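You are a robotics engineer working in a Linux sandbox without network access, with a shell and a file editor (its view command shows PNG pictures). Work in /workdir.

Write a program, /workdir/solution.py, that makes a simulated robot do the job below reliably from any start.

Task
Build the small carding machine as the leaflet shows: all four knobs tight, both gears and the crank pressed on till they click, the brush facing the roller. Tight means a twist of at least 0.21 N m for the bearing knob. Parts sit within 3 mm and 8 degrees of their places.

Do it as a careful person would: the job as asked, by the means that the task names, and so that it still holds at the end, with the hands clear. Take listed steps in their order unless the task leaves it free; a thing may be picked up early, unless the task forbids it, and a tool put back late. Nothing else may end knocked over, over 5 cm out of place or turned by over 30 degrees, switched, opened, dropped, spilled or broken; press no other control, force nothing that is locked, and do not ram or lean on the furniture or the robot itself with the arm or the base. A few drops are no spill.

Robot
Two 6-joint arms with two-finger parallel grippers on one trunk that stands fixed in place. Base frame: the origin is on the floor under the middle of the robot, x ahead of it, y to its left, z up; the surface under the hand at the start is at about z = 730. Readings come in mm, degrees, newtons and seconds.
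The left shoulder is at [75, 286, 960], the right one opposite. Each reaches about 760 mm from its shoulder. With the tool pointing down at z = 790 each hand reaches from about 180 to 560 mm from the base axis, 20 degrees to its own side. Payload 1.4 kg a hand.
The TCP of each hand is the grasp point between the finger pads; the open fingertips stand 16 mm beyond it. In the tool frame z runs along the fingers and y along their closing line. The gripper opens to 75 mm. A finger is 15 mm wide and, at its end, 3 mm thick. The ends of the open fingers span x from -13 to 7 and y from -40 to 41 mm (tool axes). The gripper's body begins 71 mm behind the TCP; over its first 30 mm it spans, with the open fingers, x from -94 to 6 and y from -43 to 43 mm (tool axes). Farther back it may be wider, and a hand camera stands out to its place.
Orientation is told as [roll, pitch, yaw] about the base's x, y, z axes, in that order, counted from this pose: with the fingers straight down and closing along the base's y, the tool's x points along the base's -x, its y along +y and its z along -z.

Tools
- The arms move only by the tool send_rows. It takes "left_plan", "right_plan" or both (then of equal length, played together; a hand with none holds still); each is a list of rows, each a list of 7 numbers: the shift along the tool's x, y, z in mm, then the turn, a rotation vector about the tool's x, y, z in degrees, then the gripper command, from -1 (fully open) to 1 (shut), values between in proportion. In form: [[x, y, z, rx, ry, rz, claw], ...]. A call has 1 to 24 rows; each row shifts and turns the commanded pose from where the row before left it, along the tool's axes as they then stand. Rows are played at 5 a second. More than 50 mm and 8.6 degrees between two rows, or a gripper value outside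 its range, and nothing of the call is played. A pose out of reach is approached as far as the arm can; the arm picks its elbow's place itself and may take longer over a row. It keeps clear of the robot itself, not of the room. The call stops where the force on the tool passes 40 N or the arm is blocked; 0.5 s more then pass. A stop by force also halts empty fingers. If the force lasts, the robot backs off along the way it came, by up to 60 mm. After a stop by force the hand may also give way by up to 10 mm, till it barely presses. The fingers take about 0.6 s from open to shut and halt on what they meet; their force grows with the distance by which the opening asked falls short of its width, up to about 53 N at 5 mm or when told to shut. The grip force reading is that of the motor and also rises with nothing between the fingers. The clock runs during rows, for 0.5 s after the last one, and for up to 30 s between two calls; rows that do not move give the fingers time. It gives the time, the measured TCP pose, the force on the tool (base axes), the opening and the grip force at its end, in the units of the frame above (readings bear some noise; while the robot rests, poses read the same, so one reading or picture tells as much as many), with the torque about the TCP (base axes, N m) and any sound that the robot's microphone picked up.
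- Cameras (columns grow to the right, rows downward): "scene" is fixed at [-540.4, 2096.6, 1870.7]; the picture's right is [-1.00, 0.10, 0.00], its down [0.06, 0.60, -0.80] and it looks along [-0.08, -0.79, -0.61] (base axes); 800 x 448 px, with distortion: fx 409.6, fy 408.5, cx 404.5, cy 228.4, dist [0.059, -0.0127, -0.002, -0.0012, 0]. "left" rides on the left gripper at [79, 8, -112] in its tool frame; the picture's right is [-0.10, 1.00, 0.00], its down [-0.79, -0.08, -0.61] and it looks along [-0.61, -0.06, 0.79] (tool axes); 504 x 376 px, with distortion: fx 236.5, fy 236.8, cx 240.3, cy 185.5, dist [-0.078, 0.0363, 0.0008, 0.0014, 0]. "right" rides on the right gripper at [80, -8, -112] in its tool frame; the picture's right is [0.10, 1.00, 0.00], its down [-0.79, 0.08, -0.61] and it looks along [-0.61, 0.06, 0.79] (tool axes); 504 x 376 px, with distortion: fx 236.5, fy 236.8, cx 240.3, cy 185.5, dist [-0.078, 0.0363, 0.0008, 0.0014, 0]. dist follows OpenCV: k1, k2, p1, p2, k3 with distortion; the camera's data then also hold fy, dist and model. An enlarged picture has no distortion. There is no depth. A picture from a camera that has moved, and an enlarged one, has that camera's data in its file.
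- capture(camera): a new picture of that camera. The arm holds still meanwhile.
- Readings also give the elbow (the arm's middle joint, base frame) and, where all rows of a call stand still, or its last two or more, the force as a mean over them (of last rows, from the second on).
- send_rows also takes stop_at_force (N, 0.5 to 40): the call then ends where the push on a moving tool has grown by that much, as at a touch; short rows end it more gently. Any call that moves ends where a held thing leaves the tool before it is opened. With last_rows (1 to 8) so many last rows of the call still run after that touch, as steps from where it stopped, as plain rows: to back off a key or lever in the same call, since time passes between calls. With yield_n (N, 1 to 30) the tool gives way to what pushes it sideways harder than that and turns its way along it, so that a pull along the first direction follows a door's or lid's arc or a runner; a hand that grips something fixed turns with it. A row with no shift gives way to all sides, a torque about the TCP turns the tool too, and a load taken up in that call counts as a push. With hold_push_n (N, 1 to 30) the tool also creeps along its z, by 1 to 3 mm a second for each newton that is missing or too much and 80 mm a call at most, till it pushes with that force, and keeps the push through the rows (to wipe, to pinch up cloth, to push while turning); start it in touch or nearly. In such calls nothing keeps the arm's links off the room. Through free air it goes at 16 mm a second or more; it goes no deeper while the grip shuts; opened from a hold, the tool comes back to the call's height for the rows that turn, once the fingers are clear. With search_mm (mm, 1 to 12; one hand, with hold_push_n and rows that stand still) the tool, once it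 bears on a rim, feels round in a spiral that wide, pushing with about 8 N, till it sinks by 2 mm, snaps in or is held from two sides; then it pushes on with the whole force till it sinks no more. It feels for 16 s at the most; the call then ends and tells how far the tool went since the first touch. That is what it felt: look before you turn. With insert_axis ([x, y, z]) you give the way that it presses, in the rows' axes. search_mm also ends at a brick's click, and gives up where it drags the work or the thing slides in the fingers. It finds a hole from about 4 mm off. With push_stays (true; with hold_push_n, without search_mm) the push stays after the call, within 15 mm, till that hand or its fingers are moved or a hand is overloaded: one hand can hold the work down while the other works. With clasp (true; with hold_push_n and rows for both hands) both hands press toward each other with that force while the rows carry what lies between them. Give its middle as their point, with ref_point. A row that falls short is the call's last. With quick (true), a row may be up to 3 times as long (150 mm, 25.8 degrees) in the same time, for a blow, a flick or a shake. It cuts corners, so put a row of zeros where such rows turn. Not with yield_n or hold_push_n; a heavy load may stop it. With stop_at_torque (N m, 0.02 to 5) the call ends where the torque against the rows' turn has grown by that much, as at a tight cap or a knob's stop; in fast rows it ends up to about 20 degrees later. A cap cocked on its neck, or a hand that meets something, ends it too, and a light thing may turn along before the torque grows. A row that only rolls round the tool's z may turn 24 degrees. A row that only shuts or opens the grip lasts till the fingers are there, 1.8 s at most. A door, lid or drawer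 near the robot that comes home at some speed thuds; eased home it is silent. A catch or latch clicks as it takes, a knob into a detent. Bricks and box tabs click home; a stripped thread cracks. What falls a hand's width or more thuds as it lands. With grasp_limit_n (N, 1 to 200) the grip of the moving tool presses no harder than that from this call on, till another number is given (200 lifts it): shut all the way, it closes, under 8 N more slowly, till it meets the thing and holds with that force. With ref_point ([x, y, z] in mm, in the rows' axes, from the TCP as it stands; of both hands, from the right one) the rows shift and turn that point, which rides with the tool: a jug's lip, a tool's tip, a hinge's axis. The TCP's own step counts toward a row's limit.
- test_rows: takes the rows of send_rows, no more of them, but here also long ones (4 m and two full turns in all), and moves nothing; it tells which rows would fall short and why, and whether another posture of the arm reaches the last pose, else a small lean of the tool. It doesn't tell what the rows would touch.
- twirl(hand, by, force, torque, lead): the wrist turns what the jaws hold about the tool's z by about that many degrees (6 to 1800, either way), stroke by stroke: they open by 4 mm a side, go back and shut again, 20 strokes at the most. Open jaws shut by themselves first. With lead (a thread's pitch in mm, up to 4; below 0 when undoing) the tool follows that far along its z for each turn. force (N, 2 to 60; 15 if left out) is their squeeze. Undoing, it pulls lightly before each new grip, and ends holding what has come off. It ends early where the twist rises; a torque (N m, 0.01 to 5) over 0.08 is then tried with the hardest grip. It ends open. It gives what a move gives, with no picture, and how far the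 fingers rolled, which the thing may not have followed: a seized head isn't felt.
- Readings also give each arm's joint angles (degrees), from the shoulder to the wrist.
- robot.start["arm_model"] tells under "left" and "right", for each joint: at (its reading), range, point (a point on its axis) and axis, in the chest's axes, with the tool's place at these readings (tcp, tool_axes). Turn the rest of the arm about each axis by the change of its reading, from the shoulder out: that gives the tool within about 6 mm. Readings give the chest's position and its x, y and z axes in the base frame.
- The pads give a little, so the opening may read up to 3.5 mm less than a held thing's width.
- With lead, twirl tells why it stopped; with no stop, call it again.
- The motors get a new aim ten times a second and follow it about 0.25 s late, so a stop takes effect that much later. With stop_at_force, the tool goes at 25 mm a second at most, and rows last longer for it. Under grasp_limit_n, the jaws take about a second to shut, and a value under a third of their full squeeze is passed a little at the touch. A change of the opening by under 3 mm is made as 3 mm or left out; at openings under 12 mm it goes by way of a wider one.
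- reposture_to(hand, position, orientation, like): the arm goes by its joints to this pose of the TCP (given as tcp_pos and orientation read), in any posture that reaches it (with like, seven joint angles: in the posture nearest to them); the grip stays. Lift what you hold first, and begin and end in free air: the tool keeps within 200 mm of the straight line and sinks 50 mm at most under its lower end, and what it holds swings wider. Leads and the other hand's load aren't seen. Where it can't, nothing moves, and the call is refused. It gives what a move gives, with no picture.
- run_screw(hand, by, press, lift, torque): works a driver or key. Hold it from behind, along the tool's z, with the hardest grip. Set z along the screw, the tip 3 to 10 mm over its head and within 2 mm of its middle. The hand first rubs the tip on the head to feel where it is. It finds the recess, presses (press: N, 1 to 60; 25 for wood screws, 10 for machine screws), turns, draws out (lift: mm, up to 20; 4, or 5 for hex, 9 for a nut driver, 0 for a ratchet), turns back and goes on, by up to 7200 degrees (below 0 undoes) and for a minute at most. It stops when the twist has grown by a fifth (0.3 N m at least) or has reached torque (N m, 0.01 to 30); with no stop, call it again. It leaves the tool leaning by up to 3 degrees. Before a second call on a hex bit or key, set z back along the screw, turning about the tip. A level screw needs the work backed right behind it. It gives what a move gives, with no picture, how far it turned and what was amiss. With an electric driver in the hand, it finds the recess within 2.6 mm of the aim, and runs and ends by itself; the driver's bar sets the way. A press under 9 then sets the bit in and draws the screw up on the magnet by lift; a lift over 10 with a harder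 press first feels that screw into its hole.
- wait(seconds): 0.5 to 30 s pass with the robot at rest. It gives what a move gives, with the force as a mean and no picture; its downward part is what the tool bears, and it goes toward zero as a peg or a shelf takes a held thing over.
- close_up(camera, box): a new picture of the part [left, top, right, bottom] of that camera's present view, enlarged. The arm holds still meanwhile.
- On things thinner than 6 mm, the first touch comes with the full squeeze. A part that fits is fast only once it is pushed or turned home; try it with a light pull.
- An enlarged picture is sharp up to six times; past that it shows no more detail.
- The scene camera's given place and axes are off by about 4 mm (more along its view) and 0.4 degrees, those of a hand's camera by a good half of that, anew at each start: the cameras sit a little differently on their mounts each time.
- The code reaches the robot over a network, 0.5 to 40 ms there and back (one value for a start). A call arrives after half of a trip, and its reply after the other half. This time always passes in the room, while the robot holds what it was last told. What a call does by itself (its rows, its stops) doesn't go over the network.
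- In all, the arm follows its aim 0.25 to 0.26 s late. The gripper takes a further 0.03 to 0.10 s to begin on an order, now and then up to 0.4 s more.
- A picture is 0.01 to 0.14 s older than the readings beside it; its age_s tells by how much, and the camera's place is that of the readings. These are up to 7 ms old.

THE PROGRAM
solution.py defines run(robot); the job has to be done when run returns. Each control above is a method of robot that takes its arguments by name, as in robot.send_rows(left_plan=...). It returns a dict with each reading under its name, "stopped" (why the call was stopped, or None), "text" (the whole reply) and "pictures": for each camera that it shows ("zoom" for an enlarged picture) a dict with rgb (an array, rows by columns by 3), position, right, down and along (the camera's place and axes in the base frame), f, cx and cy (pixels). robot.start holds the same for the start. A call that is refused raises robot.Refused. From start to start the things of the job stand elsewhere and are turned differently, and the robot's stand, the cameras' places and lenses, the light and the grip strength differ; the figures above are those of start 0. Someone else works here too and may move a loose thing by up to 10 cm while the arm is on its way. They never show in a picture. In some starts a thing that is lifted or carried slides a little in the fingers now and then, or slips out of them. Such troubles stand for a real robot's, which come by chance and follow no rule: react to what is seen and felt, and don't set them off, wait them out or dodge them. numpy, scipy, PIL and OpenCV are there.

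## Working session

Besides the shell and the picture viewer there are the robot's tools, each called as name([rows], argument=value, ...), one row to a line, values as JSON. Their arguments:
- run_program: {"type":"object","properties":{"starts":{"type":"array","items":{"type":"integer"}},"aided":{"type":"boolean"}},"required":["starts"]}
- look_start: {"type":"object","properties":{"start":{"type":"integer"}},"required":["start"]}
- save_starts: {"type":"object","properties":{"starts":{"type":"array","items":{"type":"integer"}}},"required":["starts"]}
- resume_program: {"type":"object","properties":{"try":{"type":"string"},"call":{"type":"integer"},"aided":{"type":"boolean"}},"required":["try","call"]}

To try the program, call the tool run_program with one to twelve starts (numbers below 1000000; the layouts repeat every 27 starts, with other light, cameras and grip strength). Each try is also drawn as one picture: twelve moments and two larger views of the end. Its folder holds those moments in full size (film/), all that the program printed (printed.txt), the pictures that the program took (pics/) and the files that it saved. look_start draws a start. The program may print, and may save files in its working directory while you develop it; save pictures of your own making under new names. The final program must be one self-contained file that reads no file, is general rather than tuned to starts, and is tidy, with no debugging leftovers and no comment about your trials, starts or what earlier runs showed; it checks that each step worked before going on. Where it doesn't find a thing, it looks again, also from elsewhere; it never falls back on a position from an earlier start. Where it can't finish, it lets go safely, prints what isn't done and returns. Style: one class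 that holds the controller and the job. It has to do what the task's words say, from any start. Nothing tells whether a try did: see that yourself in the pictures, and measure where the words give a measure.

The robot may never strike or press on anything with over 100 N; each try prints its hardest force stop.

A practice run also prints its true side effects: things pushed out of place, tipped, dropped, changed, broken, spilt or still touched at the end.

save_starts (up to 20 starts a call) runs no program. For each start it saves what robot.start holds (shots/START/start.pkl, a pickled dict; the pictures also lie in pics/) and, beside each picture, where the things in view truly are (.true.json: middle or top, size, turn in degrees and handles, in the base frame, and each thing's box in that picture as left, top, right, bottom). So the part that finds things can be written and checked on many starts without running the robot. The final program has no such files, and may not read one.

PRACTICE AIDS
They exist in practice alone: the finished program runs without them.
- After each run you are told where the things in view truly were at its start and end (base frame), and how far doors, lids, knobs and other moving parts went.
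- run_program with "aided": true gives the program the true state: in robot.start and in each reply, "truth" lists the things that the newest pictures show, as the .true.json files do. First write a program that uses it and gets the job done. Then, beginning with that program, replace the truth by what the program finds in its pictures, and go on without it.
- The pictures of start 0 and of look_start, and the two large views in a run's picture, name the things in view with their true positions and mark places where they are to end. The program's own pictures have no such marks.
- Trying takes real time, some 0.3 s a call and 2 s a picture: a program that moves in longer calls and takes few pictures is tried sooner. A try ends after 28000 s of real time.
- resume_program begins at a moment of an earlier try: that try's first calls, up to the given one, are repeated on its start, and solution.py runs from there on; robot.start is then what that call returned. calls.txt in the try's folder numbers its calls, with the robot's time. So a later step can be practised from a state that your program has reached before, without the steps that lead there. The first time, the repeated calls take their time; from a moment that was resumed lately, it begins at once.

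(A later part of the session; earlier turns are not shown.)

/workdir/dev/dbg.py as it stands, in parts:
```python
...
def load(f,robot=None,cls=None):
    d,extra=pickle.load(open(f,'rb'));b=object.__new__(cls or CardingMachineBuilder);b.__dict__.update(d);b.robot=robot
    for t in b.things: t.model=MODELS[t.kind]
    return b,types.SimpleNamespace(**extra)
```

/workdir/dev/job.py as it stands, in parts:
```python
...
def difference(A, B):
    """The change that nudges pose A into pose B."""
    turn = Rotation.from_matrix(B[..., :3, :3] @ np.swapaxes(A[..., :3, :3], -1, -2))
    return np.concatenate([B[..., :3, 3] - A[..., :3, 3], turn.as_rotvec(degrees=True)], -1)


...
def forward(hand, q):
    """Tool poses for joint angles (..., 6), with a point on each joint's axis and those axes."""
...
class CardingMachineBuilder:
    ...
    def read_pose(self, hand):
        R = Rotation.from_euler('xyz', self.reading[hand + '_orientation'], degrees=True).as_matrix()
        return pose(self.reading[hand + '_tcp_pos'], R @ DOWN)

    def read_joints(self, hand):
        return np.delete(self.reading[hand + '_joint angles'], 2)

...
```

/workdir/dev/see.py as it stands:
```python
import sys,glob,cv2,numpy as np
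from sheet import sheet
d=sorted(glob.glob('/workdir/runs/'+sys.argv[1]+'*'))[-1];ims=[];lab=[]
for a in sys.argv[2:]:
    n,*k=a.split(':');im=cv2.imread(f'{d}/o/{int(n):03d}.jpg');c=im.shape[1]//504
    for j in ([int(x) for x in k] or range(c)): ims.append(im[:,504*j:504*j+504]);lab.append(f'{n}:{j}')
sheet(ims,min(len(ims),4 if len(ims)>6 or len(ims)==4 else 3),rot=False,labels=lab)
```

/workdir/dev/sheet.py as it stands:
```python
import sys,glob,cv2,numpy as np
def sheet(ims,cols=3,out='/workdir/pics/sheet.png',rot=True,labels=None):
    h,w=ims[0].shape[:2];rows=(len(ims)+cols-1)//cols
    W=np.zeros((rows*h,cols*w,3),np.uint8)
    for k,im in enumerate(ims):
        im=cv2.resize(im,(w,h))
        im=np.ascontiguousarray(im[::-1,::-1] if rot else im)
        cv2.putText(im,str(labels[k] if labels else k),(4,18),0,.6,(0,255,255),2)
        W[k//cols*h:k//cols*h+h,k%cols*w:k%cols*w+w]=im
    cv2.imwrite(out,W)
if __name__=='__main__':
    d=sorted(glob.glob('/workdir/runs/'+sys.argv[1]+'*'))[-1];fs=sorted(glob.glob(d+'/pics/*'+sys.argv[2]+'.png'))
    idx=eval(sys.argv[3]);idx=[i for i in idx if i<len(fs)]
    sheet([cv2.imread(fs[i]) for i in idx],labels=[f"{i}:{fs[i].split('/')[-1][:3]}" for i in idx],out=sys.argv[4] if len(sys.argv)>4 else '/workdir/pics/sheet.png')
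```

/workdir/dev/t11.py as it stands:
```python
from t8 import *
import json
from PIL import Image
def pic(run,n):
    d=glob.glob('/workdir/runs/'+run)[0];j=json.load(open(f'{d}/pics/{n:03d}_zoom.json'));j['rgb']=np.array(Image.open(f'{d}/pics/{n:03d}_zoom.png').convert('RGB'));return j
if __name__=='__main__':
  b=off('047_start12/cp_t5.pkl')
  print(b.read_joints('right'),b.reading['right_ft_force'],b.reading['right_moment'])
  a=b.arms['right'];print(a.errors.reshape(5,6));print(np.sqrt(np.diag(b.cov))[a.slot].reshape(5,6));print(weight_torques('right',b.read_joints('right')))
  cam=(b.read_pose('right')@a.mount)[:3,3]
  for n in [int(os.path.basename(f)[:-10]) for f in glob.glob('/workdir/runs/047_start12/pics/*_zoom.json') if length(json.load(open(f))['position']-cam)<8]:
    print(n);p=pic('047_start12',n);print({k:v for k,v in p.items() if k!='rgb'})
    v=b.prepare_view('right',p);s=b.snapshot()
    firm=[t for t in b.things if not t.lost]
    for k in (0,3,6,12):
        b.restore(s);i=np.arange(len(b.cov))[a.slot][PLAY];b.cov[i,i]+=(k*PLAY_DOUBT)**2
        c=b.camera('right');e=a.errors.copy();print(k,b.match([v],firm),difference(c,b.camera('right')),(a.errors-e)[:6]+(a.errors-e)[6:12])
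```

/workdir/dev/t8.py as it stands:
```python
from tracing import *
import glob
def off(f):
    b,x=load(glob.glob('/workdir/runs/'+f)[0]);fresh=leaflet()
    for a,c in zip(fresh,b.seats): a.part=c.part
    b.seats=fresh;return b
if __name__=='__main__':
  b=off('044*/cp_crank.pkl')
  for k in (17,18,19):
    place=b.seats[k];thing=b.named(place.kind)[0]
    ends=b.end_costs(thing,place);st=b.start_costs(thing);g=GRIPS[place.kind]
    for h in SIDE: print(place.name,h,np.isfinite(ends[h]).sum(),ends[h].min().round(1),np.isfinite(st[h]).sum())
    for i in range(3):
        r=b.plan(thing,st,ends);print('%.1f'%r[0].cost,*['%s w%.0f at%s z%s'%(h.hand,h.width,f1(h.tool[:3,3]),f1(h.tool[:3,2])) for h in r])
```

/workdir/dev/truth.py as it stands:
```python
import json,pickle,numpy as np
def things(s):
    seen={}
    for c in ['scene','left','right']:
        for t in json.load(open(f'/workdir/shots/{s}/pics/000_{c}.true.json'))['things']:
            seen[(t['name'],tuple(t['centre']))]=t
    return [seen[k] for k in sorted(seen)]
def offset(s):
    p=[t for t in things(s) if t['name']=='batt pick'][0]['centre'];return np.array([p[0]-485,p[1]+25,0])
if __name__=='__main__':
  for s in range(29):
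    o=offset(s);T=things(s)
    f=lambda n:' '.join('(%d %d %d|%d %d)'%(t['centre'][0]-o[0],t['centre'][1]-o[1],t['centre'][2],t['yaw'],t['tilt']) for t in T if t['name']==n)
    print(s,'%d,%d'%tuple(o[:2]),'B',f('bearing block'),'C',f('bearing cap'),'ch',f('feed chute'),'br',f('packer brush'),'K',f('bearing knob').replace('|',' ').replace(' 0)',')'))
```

View /workdir/pics/sheet.png

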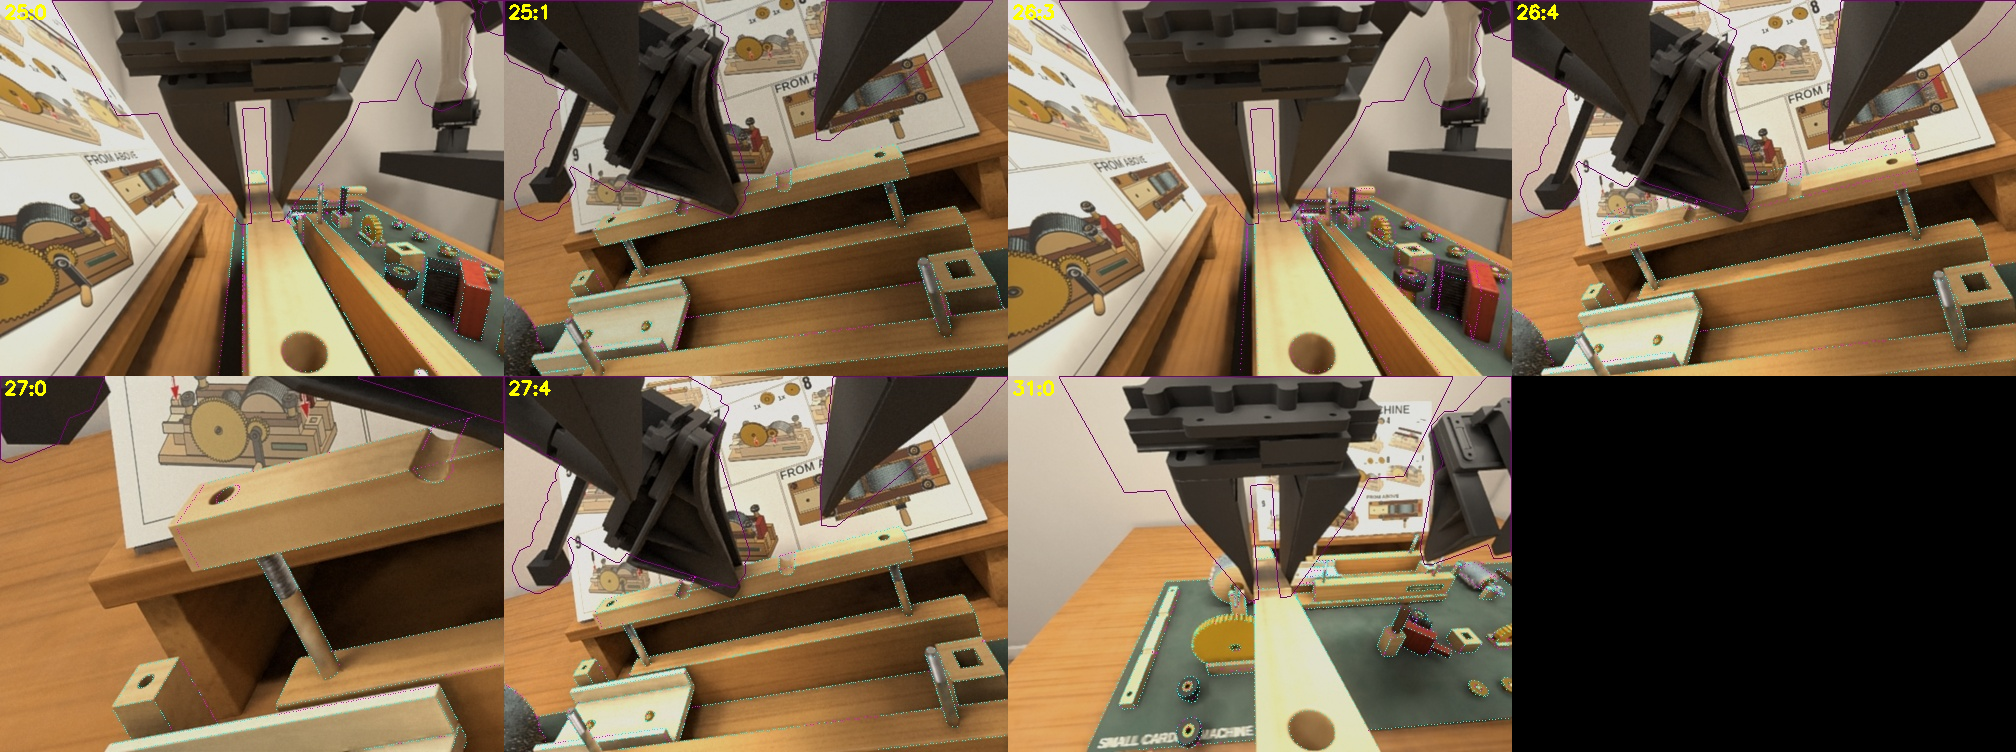

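```bash
cd /workdir/dev; python3 - <<'E'
from t11 import *
b=off('047_start12/cp_t1.pkl')
d='/workdir/runs/047_start12'
calls=[int(l.split()[0]) for l in open(d+'/calls.txt') if 'close_up' in l]
pics=sorted(int(os.path.basename(f)[:-10]) for f in glob.glob(d+'/pics/*_zoom.json'))
print((b.read_pose('left')@b.arms['left'].mount)[:3,3],difference(forward('left',b.read_joints('left'))[0],b.read_pose('left')))
for c,n in zip(calls,pics):
    if 86<=c<=117: j=json.load(open(f'{d}/pics/{n:03d}_zoom.json'));print(c,j['position'],j['along'],j['age_s'])
E
sed -n '104,118p' ../runs/047_start12/calls.txt
```

```text
[581.05 246.09 919.37] [ 0.08 -0.23 -0.32 -0.03  0.04 -0.1 ]
86 [573.2, 248.1, 913.8] [-0.0286, -0.9785, -0.2042] 0.025
87 [325.3, 41.4, 1030.5] [0.9712, 0.2289, -0.0658] 0.043
90 [578.3, 246.3, 914.9] [-0.0338, -0.9785, -0.203] 0.047
91 [578.3, 246.3, 914.9] [-0.0338, -0.9786, -0.203] 0.031
92 [325.1, 41.6, 1030.5] [0.971, 0.2298, -0.0659] 0.048
93 [325.1, 41.6, 1030.5] [0.971, 0.2298, -0.0659] 0.042
94 [325.1, 41.6, 1030.5] [0.971, 0.2298, -0.0659] 0.035
103 [577.1, 246.0, 905.7] [-0.0389, -0.9805, -0.1925] 0.022
104 [325.4, 41.3, 1030.9] [0.9712, 0.2294, -0.0643] 0.039
113 [581.5, 245.9, 919.9] [-0.0288, -0.9803, -0.1958] 0.023
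114 [580.7, 245.8, 918.6] [-0.0298, -0.98, -0.1966] 0.039
115 [325.5, 41.2, 1031.2] [0.9712, 0.2293, -0.0637] 0.024
116 [325.5, 41.2, 1031.2] [0.9712, 0.2292, -0.0637] 0.05
117 [325.5, 41.2, 1031.2] [0.9712, 0.2292, -0.0637] 0.034
104 157.0 s close_up
105 158.6 s send_rows
106 159.4 s send_rows
107 160.1 s send_rows
108 161.1 s send_rows
109 162.4 s send_rows
110 163.6 s send_rows
111 164.3 s send_rows
112 165.3 s send_rows
113 165.3 s close_up
114 165.4 s close_up
115 165.4 s close_up
116 165.5 s close_up
117 165.5 s close_up
118 168.7 s send_rows
```

```bash
cd /workdir; cat dev/t10.py; cut -c1-150 /tmp/t10.txt | sed -n '1,95p'
```

```text
from dbg import *
from truth import offset
def f1(v): return ' '.join('%4.1f'%x if np.isfinite(x) else '   -' for x in v)
def do(s,phase,moves):
    b,x=load(f'/workdir/dev/st/found{s}.pkl');b.seats=leaflet()
    for a in b.arms.values(): a.sag=np.zeros(6);a.width=0
    for t in b.things:
        if t.kind in LOOSE: t.lost=True
    home=b.frame.local;res={m:[] for m in moves};names=[]
    for k,p in enumerate(b.seats):
        t=[t for t in b.named(p.kind) if not any(t is u.part for u in b.seats)][0]
        if k in phase:
            names.append(p.name)
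            for m in moves:
                b.frame.local=nudged(home,[m[0],m[1],0,0,0,m[2]]);g=GRIPS[p.kind]
                if p.kind=='knob':
                    try: c=b.best_stroke(t,p)[2]/10
                    except Trouble: c=np.inf
                else: c=min((g.cost+b.seat_costs(h,t,p,g.tool,g.width)).min() for h in SIDE)
                res[m].append(c)
        b.believe(t,b.frame,p.home,[.1]*6);p.part=t
        if p.axle is not None and k in phase:
            names.append('press')
            knob=b.seats[13 if k==15 else 14]
            for m in moves:
                b.frame.local=nudged(home,[m[0],m[1],0,0,0,m[2]])
                try: d,u=b.pair_of_bearings(b.where(knob.part)@pose(33*Z),b.target(p,0)@pose(-p.spots[0],spin(1,-90)),0);c=d.cost+u.cost
                except Trouble: c=np.inf
                res[m].append(c)
    print(s,offset(s)[:2],names)
    for m in moves: print('%4d %4d %4d |'%m,f1(res[m]),flush=True)
A=[0,1,2,3,4,5,6,7,8,11,12];B=[15,16,17,18,19]
for s in (0,5,19,18,20,12):
    do(s,A,[(0,0,0)]+[(x,y,w) for x in (-30,-45,-60,-75) for y in (0,25) for w in (-15,0,15,30)])
    do(s,B,[(0,0,0)]+[(x,y,w) for x in (-20,-40) for y in (0,) for w in (-20,-10,0,10,20)])
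0 [0. 0.] ['feed chute', 'far block', 'near block', 'large roller', 'small roller', 'far cap', 'near cap', 'far left washer', 'far right washer', 'far
   0    0    0 |    -    -    -  7.1  9.6    -  8.4  4.6  4.7 10.5  7.5
 -30    0  -15 |    -  7.4  2.1  1.6  9.1    -    -  5.7  2.0  9.0 12.0
 -30    0    0 | 10.9    -  4.2  7.0  9.4    -  6.3  3.6  4.4 10.5  9.0
 -30    0   15 |  3.0    -  2.1  2.2  1.8 11.4 10.8  1.8    - 10.5  9.0
 -30    0   30 |  3.8  4.9  1.8  1.6  1.5 10.8 10.5  1.5    - 10.5  6.0
 -30   25  -15 |    -  7.3  2.2  1.6  9.1    -    -  5.5  2.0  9.0  9.0
 -30   25    0 |  5.6    -  3.4  7.0  6.8    -  5.3  4.0  4.1 10.5  9.0
 -30   25   15 |  2.9    -  1.9  2.0  1.7 12.4 10.7  1.8    - 10.5  6.0
 -30   25   30 |  3.7  4.6  1.7  1.5  1.4 11.0  6.8  1.4    - 10.5  4.5
 -45    0  -15 |    -  5.2  1.8  1.5  9.1    -    -  5.8  1.9  9.0 12.0
 -45    0    0 |  4.6    -  2.8  6.9  3.3    -  6.6  3.2  4.1  9.0  9.0
 -45    0   15 |  2.7  9.9  1.9  1.8  1.6 11.2 10.7  1.7  7.0 10.5  9.0
 -45    0   30 |  2.4  4.5  1.7  1.5  1.4 10.9  6.7  1.4    - 12.0  6.0
 -45   25  -15 |    -  5.2  1.9  1.5  9.1    -    -  5.6  1.9  9.0 10.5
 -45   25    0 |  4.7    -  2.5  4.1  3.0    -  5.4  3.2  4.1  9.0  9.0
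 -45   25   15 |  2.6  8.0  1.7  1.7  1.6 11.5  6.7  1.7  7.4 10.5  9.0
 -45   25   30 |  3.7  3.9  1.6  1.4  1.3 10.8  5.4  1.3    - 10.5  6.0
 -60    0  -15 |    -  4.6  1.7  1.3  9.0    -    -  5.0  1.7  7.5 12.0
 -60    0    0 |  4.2    -  2.3  2.9  2.3    -  7.1  2.4  3.8 10.5 10.5
 -60    0   15 |  4.1  6.0  1.9  1.6  1.6 11.0  6.4  1.6  5.8 10.5  9.0
 -60    0   30 |  2.3  3.3  1.9  1.4  1.3 10.7  7.5  1.3    - 13.5  7.5
 -60   25  -15 |    -  4.6  1.7  1.4  9.1    -    -  4.9  1.7  9.0 12.0
 -60   25    0 |  4.1    -  2.0  2.5  2.2    -  5.5  2.4  3.9 10.5  9.0
 -60   25   15 |  2.5  5.3  1.6  1.5  1.5 11.1  5.3  1.6  5.9 10.5  7.5
 -60   25   30 |  2.3  2.6  1.7  1.3  1.3 11.2  4.9  1.3    - 13.5  7.5
 -75    0  -15 |    -  3.2  1.6  1.2  8.1    -    -  4.4  1.6  7.5 12.0
 -75    0    0 |  3.5    -  2.0  2.1  2.0  9.6  7.7  2.1  3.2 10.5 12.0
 -75    0   15 |  4.0  4.9  3.5  1.5  1.4 10.9  5.2  1.5  5.3 12.0  9.0
 -75    0   30 |  2.3  2.4  1.7  1.3  1.4 10.6  5.5  1.3    - 13.5  7.5
 -75   25  -15 |    -  3.5  3.1  1.2  8.5    -    -  4.4  1.6 10.5 12.0
 -75   25    0 |  3.3    -  1.8  1.9  2.0  9.5  5.8  2.1  3.3 10.5 10.5
 -75   25   15 |  3.9  4.6  2.0  1.4  1.4 10.9  4.8  1.5  5.4 10.5  9.0
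 -75   25   30 |  2.3  2.2  2.8  1.2  1.2  8.3  4.6  1.2    - 13.5  6.0
0 [0. 0.] ['large gear', 'press', 'small gear', 'press', 'crank', 'press', 'pick', 'brush']
   0    0    0 |  2.1 25.7  1.5 23.4  2.1 22.4  1.3  5.4
 -20    0  -20 |  2.3 25.2  1.5 24.6  4.5 23.6  1.6  3.6
 -20    0  -10 |  2.5 23.8  1.5 21.3  2.2 21.0  1.4  4.3
 -20    0    0 |  1.6 23.3  1.5 22.0  2.0 20.5  1.3  4.5
 -20    0   10 |  1.3 28.9  1.6 23.5  2.0 22.2  1.1  5.4
 -20    0   20 |  1.1 25.4  1.8 26.1  2.0 26.3  1.0    -
 -40    0  -20 |  1.7 23.2  1.4 21.6    - 21.9  1.5  3.5
 -40    0  -10 |  2.1 22.3  1.5 20.4  2.1 20.4  1.3  3.9
 -40    0    0 |  1.4 30.0  1.5 20.7  2.0 20.3  1.1  4.2
 -40    0   10 |  1.3    -  1.6 22.3  2.0 20.6  1.0  4.6
 -40    0   20 |  1.1 26.6  1.8 23.1  2.0 22.5  0.9  5.8
5 [-50. 100.] ['feed chute', 'far block', 'near block', 'large roller', 'small roller', 'far cap', 'near cap', 'far left washer', 'far right washer', 
   0    0    0 |  5.3    -  2.2  3.7  4.7    -  5.0  3.7  4.0 12.0 10.5
 -30    0  -15 |    -  3.5  1.7  1.2  8.4    -    -  4.7  1.6 10.5 12.0
 -30    0    0 |  3.4    -  1.7  1.9  2.1    -  4.6  2.5  2.3 12.0 10.5
 -30    0   15 |  2.4  3.4  1.4  1.3  1.3 10.9  4.5  1.5  4.8 15.0  9.0
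 -30    0   30 |  3.6  1.9  1.3  1.1  1.1  5.4  4.3  1.2    - 15.0  7.5
 -30   25  -15 |  8.1  4.3  1.8  1.3  8.4    -    -  4.9  1.6 10.5 10.5
 -30   25    0 |  4.0    -  1.7  1.9  2.2    -  4.5  2.7  2.4 12.0 10.5
 -30   25   15 |  2.4  3.1  1.4  1.2  1.3  8.0  4.4  1.5  4.8 13.5  9.0
 -30   25   30 |  3.6  1.8  1.3  1.1  1.1  5.1  4.3  1.2    - 15.0  6.0
 -45    0  -15 |  5.8  2.6  1.6  1.1  8.4    -  7.1  4.4  1.5 10.5 12.0
 -45    0    0 |  2.9  7.3  1.5  1.6  1.7  9.0  4.6  2.2  2.2 12.0 12.0
 -45    0   15 |  2.3  2.4  1.3  1.2  1.2  8.5  4.3  1.4  4.4 15.0 10.5
 -45    0   30 |  2.2  1.6  1.3  1.0  1.1  4.8  4.2  1.1    - 18.0  9.0
 -45   25  -15 |  5.0  3.0  1.7  1.2  8.3    -  6.0  4.4  1.5 10.5 12.0
 -45   25    0 |  2.9  9.4  1.5  1.6  1.7 11.6  4.4  2.2  2.1 12.0  9.0
 -45   25   15 |  2.3  2.3  1.3  1.1  1.2  6.8  4.3  1.4  4.5 15.0  9.0
 -45   25   30 |  3.6  1.6  1.2  1.0  1.0  4.7  4.2  1.1 14.3 19.5  7.5
 -60    0  -15 |  4.6  2.2  1.5  1.0  7.9    -  5.0  3.9  1.4 12.0 13.5
 -60    0    0 |  2.7  5.2  1.4  1.4  1.5  5.8  4.4  1.9  1.9 13.5 12.0
 -60    0   15 |  3.7  2.0  1.3  1.1  1.1  5.6  4.3  1.3  4.1 15.0 10.5
 -60    0   30 |  2.2  1.5  1.2  1.0  1.0  4.6  5.9  1.1  6.5 21.0  9.0
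 -60   25  -15 |  4.3  2.4  1.3  1.1  8.3    -  4.8  3.9  1.5 12.0 12.0
 -60   25    0 |  2.7  5.4  1.3  1.3  1.5  6.1  4.4  1.9  2.0 13.5 10.5
 -60   25   15 |  2.3  1.9  1.2  1.0  1.1  5.3  4.2  1.3  4.2 15.0  9.0
 -60   25   30 |  2.2  1.4  1.2  0.9  1.0  4.5  4.2  1.1  5.1 21.0  9.0
 -75    0  -15 |  3.4  1.9  1.5  0.9  3.0    -  4.5  3.3  1.3 12.0 13.5
 -75    0    0 |  2.5  3.0  1.6  1.2  1.3  5.1  4.3  1.7  1.7 15.0 12.0
 -75    0   15 |  3.7  1.7  1.2  1.0  1.1  4.9  4.2  1.2  3.8 18.0 12.0
 -75    0   30 |  2.2  1.4  1.2  0.9  0.9  4.4  4.8  1.1  4.1 21.0  9.0
 -75   25  -15 |  2.9  2.2  1.1  1.0  2.8    -  4.4  3.2  1.4 12.0 12.0
 -75   25    0 |  2.5  2.6  1.3  1.2  1.3  5.2  4.3  1.7  1.8 15.0 12.0
 -75   25   15 |  3.7  1.6  1.5  0.9  1.0  4.8  4.2  1.2  3.1 19.5 10.5
 -75   25   30 |  2.2  1.4  1.1  0.8  0.9  4.4  4.1  1.0  2.6 21.0  9.0
5 [-50. 100.] ['large gear', 'press', 'small gear', 'press', 'crank', 'press', 'pick', 'brush']
   0    0    0 |  1.3 20.3  1.5 22.7  2.0 22.8  1.1  4.4
 -20    0  -20 |  2.2 20.2  1.4 24.0  3.8 22.8  1.3  3.3
 -20    0  -10 |  1.6 19.7  1.5 21.5  2.0 20.2  1.1  3.5
 -20    0    0 |  1.0 18.3  1.5 22.7  2.0 21.6  1.0  4.2
 -20    0   10 |  0.8 25.5  1.5 23.1  2.0 21.7  0.9  4.4
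 -20    0   20 |  0.7 23.8  1.6 23.8  2.0 21.9  0.8  4.9
 -40    0  -20 |  1.5 19.7  1.3 23.8    - 22.7  1.2  3.3
 -40    0  -10 |  1.1 20.5  1.3 21.5  2.0 20.1  1.0  3.4
 -40    0    0 |  0.9 25.1  1.4 21.7  2.0 20.3  0.9  3.7
 -40    0   10 |  0.9    -  1.3 21.9  2.0 20.8  0.8  4.2
 -40    0   20 |  0.7 27.0  1.4 21.1  2.0 20.5  0.7  4.4
19 [-50. 200.] ['feed chute', 'far block', 'near block', 'large roller', 'small roller', 'far cap', 'near cap', 'far left washer', 'far right washer',
   0    0    0 |  5.1    -  1.9  3.7  8.4    -  5.1  3.9  3.4 10.5  7.5
 -30    0  -15 |  4.8  4.8  1.7  1.5  8.3    -  5.0  5.1  1.7 10.5 12.0
```

```bash
cd /workdir; python3 dev/truth.py 2>/dev/null | cut -c1-200 | head -40; ls dev/st | head -50
```

```text
0 0,0 B (606 329 747|-8 0) (620 430 739|0 90) C (502 -372 746|3 0) (505 -477 744|173 18) ch (385 249 749|-92 0) br (459 21 766|46 140) K (360 92 746 125) (364 -141 746 175) (512 207 755 -162)
1 -150,150 B (534 409 747|-2 0) (545 328 747|0 0) C (545 -436 746|0 0) (545 -388 746|0 0) ch (511 29 749|0 0) br (482 -104 756|37 53) K (401 242 755 120) (402 173 755 139) (545 95 755 -97)
2 0,0 B (458 424 739|-3 90) (545 328 747|0 0) C (476 -496 739|-4 90) (633 -417 746|1 0) ch (499 89 749|73 0) br (441 -130 768|-137 128) K (367 150 746 -74) (386 38 755 87) (419 225 755 32)
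3 -150,50 B (521 436 738|0 0) (666 342 747|7 0) C (545 -388 746|0 0) (555 -478 744|-170 14) ch (485 75 749|-90 0) br (512 -83 758|78 90) K (377 57 755 -114) (410 226 755 -180) (546 3 755 8)
4 -150,0 B (460 319 747|-2 0) (480 387 747|-178 0) C (545 -388 746|0 0) (576 -481 745|22 8) ch (505 60 749|16 0) br (537 -256 766|-118 140) K (365 193 746 -34) (400 2 755 28) (549 -14 755 -101)
5 -50,100 B (395 310 747|93 0) (512 409 747|-125 0) C (545 -388 746|0 0) (609 -423 746|179 0) ch (485 75 749|-90 0) br (541 -60 758|6 90) K (404 -10 755 149) (412 103 755 -139) (546 -198 755 155)
6 -100,150 B (486 403 747|7 0) (545 328 747|0 0) C (479 -465 746|-100 0) (669 -387 746|175 0) ch (485 75 749|-90 0) br (534 -126 763|48 90) K (389 279 755 4) (428 17 755 -178) (435 206 755 46)
7 -150,50 B (533 421 744|175 18) (545 328 747|0 0) C (492 -362 746|171 0) (545 -436 746|0 0) ch (413 222 749|-86 0) br (549 -76 758|174 71) K (472 -123 755 -32) (530 -179 755 -19) (538 71 755 13)
8 0,0 B (545 328 747|0 0) (625 401 747|-160 0) C (545 -436 746|0 0) (545 -388 746|0 0) ch (485 75 749|-90 0) br (543 -115 758|14 90) K (379 171 755 145) (428 244 755 -142) (513 273 755 83)
9 -150,50 B (544 417 746|22 9) (545 328 747|0 0) C (545 -388 746|0 0) (609 -429 746|-175 0) ch (485 75 749|-90 0) br (517 -189 756|16 53) K (383 132 755 117) (392 184 755 -116) (520 -75 755 -81)
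10 -150,0 B (545 328 747|0 0) (613 397 747|-167 0) C (545 -388 746|0 0) (551 -478 745|-166 12) ch (444 83 749|-137 0) br (540 -102 758|-2 90) K (365 200 746 84) (415 191 755 81) (550 -154 755 178)
11 -150,0 B (545 328 747|0 0) (545 376 747|0 0) C (545 -388 746|0 0) (568 -428 746|-4 0) ch (485 75 749|-90 0) br (486 -145 773|89 16) K (367 115 746 -77) (415 251 755 -97) (514 188 755 150)
12 -100,150 B (545 328 747|0 0) (545 376 747|0 0) C (545 -388 746|0 0) (589 -487 744|-28 6) ch (403 62 749|-44 0) br (489 -84 763|140 90) K (380 277 755 -65) (433 290 755 15) (549 127 755 -39)
13 -50,100 B (545 328 747|0 0) (545 376 747|0 0) C (584 -362 746|5 0) (594 -447 746|1 0) ch (485 75 749|-90 0) br (499 -94 763|126 90) K (429 196 755 -139) (524 -263 755 177) (548 -193 755 91)
14 -100,150 B (545 328 747|0 0) (599 420 746|158 8) C (471 -442 746|-3 0) (654 -371 746|-3 0) ch (452 92 749|149 0) br (537 -167 766|88 140) K (405 274 755 24) (462 -84 755 104) (553 -114 755 5)
15 -100,0 B (545 328 747|0 0) (545 376 747|0 0) C (545 -388 746|0 0) (580 -490 739|2 90) ch (485 75 749|-90 0) br (437 -40 756|178 53) K (376 243 755 -128) (404 150 755 -156) (545 -169 755 157)
16 -150,0 B (521 424 744|-171 13) (545 328 747|0 0) C (545 -436 746|0 0) (545 -388 746|0 0) ch (485 75 749|-90 0) br (536 -120 758|70 90) K (364 180 746 -106) (397 274 755 -115) (560 -70 752 -17 90)
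17 -100,150 B (545 376 747|0 0) (634 433 739|176 90) C (539 -360 746|-5 0) (594 -484 739|0 90) ch (514 70 749|-52 0) br (521 -193 756|-53 53) K (406 30 755 42) (473 -83 755 88) (549 -43 755 -148)
18 50,150 B (497 385 747|179 0) (545 328 747|0 0) C (501 -483 744|12 11) (545 -388 746|0 0) ch (477 103 749|17 0) br (436 -73 758|-31 90) K (363 68 746 19) (398 222 755 -30) (512 -105 752 61 90)
19 -50,200 B (545 328 747|0 0) (636 371 747|2 0) C (545 -388 746|0 0) (627 -450 746|170 0) ch (485 75 749|-90 0) br (486 -97 756|86 53) K (433 258 755 -79) (524 -226 755 45) (525 -20 755 -10)
20 0,50 B (545 328 747|0 0) (614 408 747|13 0) C (545 -388 746|0 0) (622 -489 739|180 90) ch (485 75 749|-90 0) br (526 -182 766|-84 140) K (366 117 746 103) (412 199 755 38) (547 30 755 72)
21 -100,150 B (545 328 747|0 0) (577 369 747|-178 0) C (545 -436 746|0 0) (545 -388 746|0 0) ch (501 109 749|-1 0) br (478 -127 777|-18 0) K (363 -193 746 178) (393 237 755 -11) (534 -220 755 -58)
22 -150,50 B (524 424 744|171 13) (545 328 747|0 0) C (545 -436 746|0 0) (545 -388 746|0 0) ch (464 95 749|-2 0) br (485 -143 777|-90 0) K (360 -179 746 163) (414 196 755 -121) (503 -73 755 92)
23 -150,0 B (545 328 747|0 0) (584 420 746|-159 9) C (485 -447 746|170 0) (545 -388 746|0 0) ch (485 75 749|-90 0) br (508 -194 767|-20 81) K (359 202 746 -54) (420 220 755 -74) (533 -229 755 157)
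24 -50,50 B (545 328 747|0 0) (545 376 747|0 0) C (545 -436 746|0 0) (616 -363 746|-174 0) ch (485 75 749|-90 0) br (535 -105 756|-121 53) K (387 180 755 -22) (399 87 755 -2) (540 -63 755 40)
25 -150,100 B (465 405 747|177 0) (545 328 747|0 0) C (545 -436 746|0 0) (545 -388 746|0 0) ch (402 -45 749|13 0) br (485 -143 777|-90 0) K (536 26 755 -133) (542 -103 755 -4) (548 -203 755 107)
26 -150,150 B (543 428 738|-3 0) (628 329 747|1 0) C (465 -474 746|86 4) (629 -473 745|-168 15) ch (505 58 749|-10 0) br (538 -65 766|20 140) K (366 23 746 31) (377 -48 755 96) (549 -122 755 -43)
27 0,0 B (606 329 747|-7 0) (620 430 739|0 90) C (502 -372 746|3 0) (505 -477 744|173 18) ch (385 249 749|-92 0) br (459 21 766|46 140) K (360 92 746 125) (364 -141 746 175) (512 207 755 -162)
28 -150,150 B (534 409 747|-2 0) (545 328 747|0 0) C (545 -436 746|0 0) (545 -388 746|0 0) ch (511 29 749|0 0) br (482 -104 756|37 53) K (401 242 755 120) (402 173 755 139) (545 95 755 -97)
found0.pkl
found1.pkl
found10.pkl
found11.pkl
found12.pkl
found14.pkl
found15.pkl
found16.pkl
found17.pkl
found18.pkl
found19.pkl
found2.pkl
found20.pkl
found21.pkl
found22.pkl
found23.pkl
found25.pkl
found26.pkl
found3.pkl
found4.pkl
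found5.pkl
found6.pkl
found7.pkl
found8.pkl
found9.pkl
```

```bash
cd /workdir; python3 dev/see.py 047_start12 56 57 58 63 68 72; grep "fingers" runs/047_start12/log.txt | awk '$1>=260 && $1<=340'
```

```text
 261   331   fingers left 17 -> 17.4
 274   349   fingers left 0 -> 9.2
 282   362   TROUBLE the small roller is not seen in the fingers
 302   407   TROUBLE the small roller is not seen in the fingers
 314   434     fingers left 17 -> 16.9
 321   444   fingers left 70 -> 70.1
 331   458   fingers left 0 -> 53.9
```

View /workdir/pics/sheet.png

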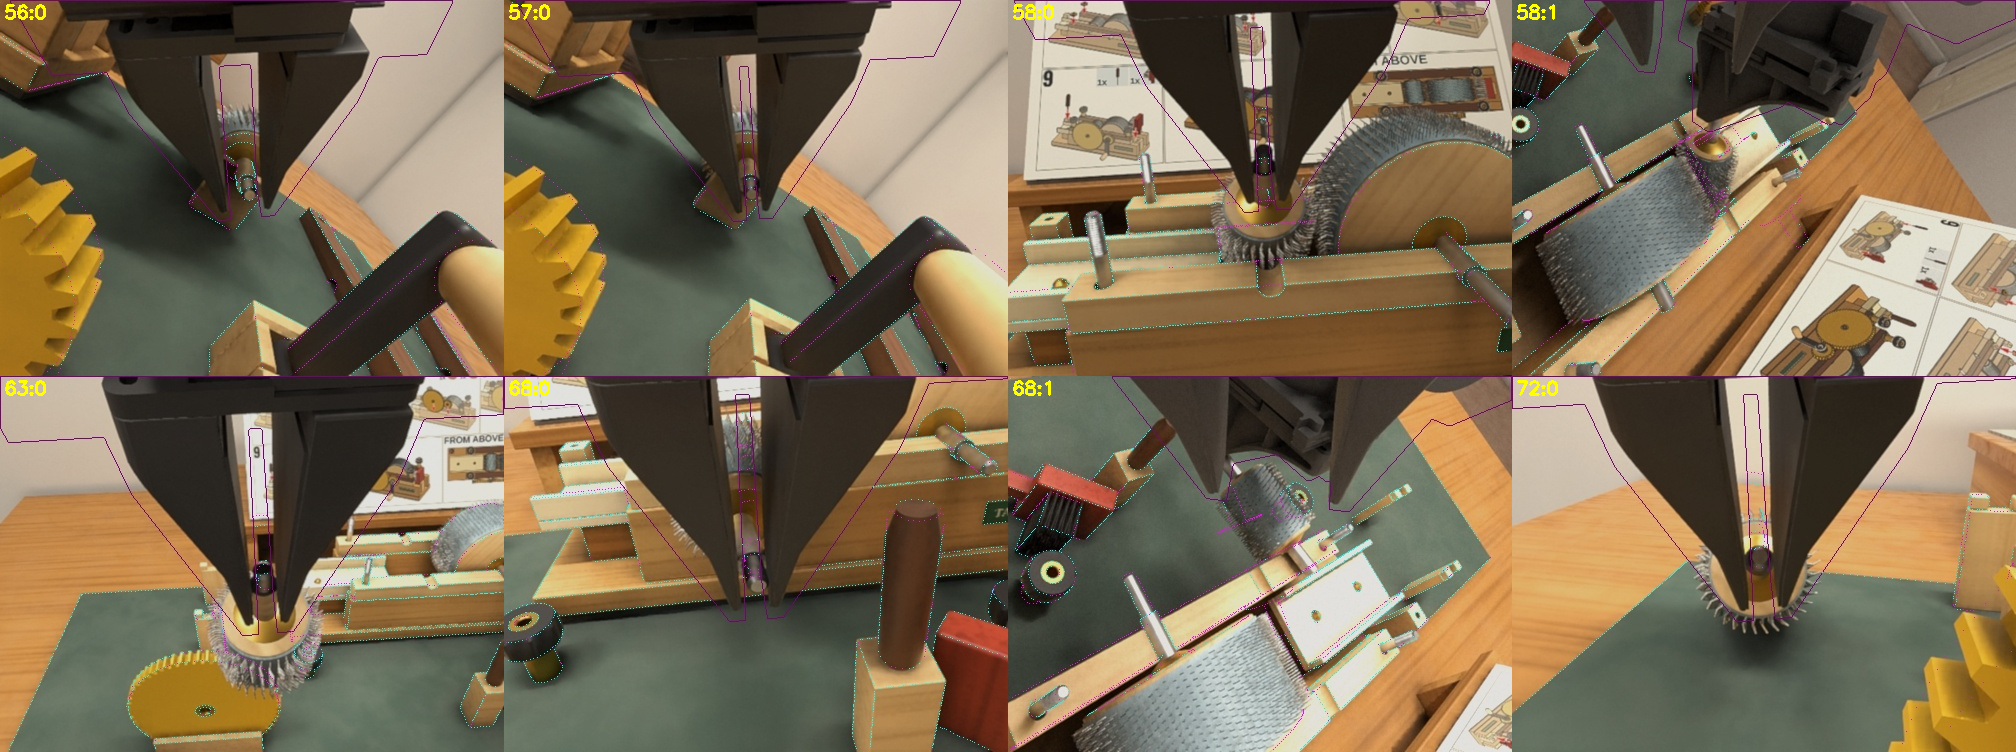

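```bash
cd /workdir/dev; cat ed.py; cat build.py; cat t5.py; cp -r src src_047
```

```text
def edit(f,*pairs):
    f='/workdir/dev/src/'+f;s=open(f).read()
    for a,b in pairs:
        assert s.count(a)==1,(s.count(a),a)
        s=s.replace(a,b)
    open(f,'w').write(s)
def method(f,name,text):
    """replace a method (or function) by text"""
    import re
    f='/workdir/dev/src/'+f;s=open(f).read()
    m=re.search(r'^( *)(@staticmethod\n *)?def '+name+r'\(',s,re.M);ind=m.group(1)
    e=re.search(r'^(?: {0,%d})(def |@|# -|class |[A-Z_]+ =)'%len(ind),s[m.end():],re.M)
    end=m.end()+e.start() if e else len(s)
    open(f,'w').write(s[:m.start()]+(text.strip('\n')+('\n\n' if ind else '\n\n\n') if text else '')+s[end:])
import glob,os
src=''.join(open(f).read() for f in sorted(glob.glob('/workdir/dev/src/*.py')))
open('/workdir/dev/job.py','w').write(src)
from dbg import *
from truth import offset
def do(s,move=None):
    b,x=load(f'/workdir/dev/st/found{s}.pkl');b.seats=leaflet();out=f'{s} {offset(s)[:2]}';t0=time.time()
    for a in b.arms.values(): a.sag=np.zeros(6);a.width=0
    if move: b.frame.local=nudged(b.frame.local,[move[0],move[1],0,0,0,move[2]])
    used=[]
    for p in b.seats:
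        parts=[t for t in b.named(p.kind) if not t.lost and not any(t is u for u in used)]
        if not parts: out+=f' | {p.name} none';continue
        ends=b.end_costs(parts[0],p);st=[b.start_costs(t) for t in parts];g=GRIPS[p.kind]
        k=int(np.argmin([min(min((g.cost+a[h]+ends[h]).min(),(g.cost+a[h]).min()+30) for h in SIDE) for a in st]));t=parts[k]
        nm=''.join(w[0] for w in p.name.split()) if ' ' in p.name else p.name
        try:
            r=b.plan(t,st[k],ends);out+=f' {nm}:'+''.join(h.hand[0].upper() for h in r)+'%.0f'%r[0].cost
        except Trouble: out+=f' {nm}:!!'+('s' if all(np.isinf(v).all() for v in st[k].values()) else '')+('e' if all(np.isinf(v).all() for v in ends.values()) else '')
        used.append(t);b.believe(t,b.frame,p.poses[len(p.poses)//2],[.1]*6)
    print(out,'%.0fs'%(time.time()-t0),flush=True)
if __name__=='__main__':
    for s in eval(sys.argv[1]): do(s,eval(sys.argv[2]) if len(sys.argv)>2 else None)
```

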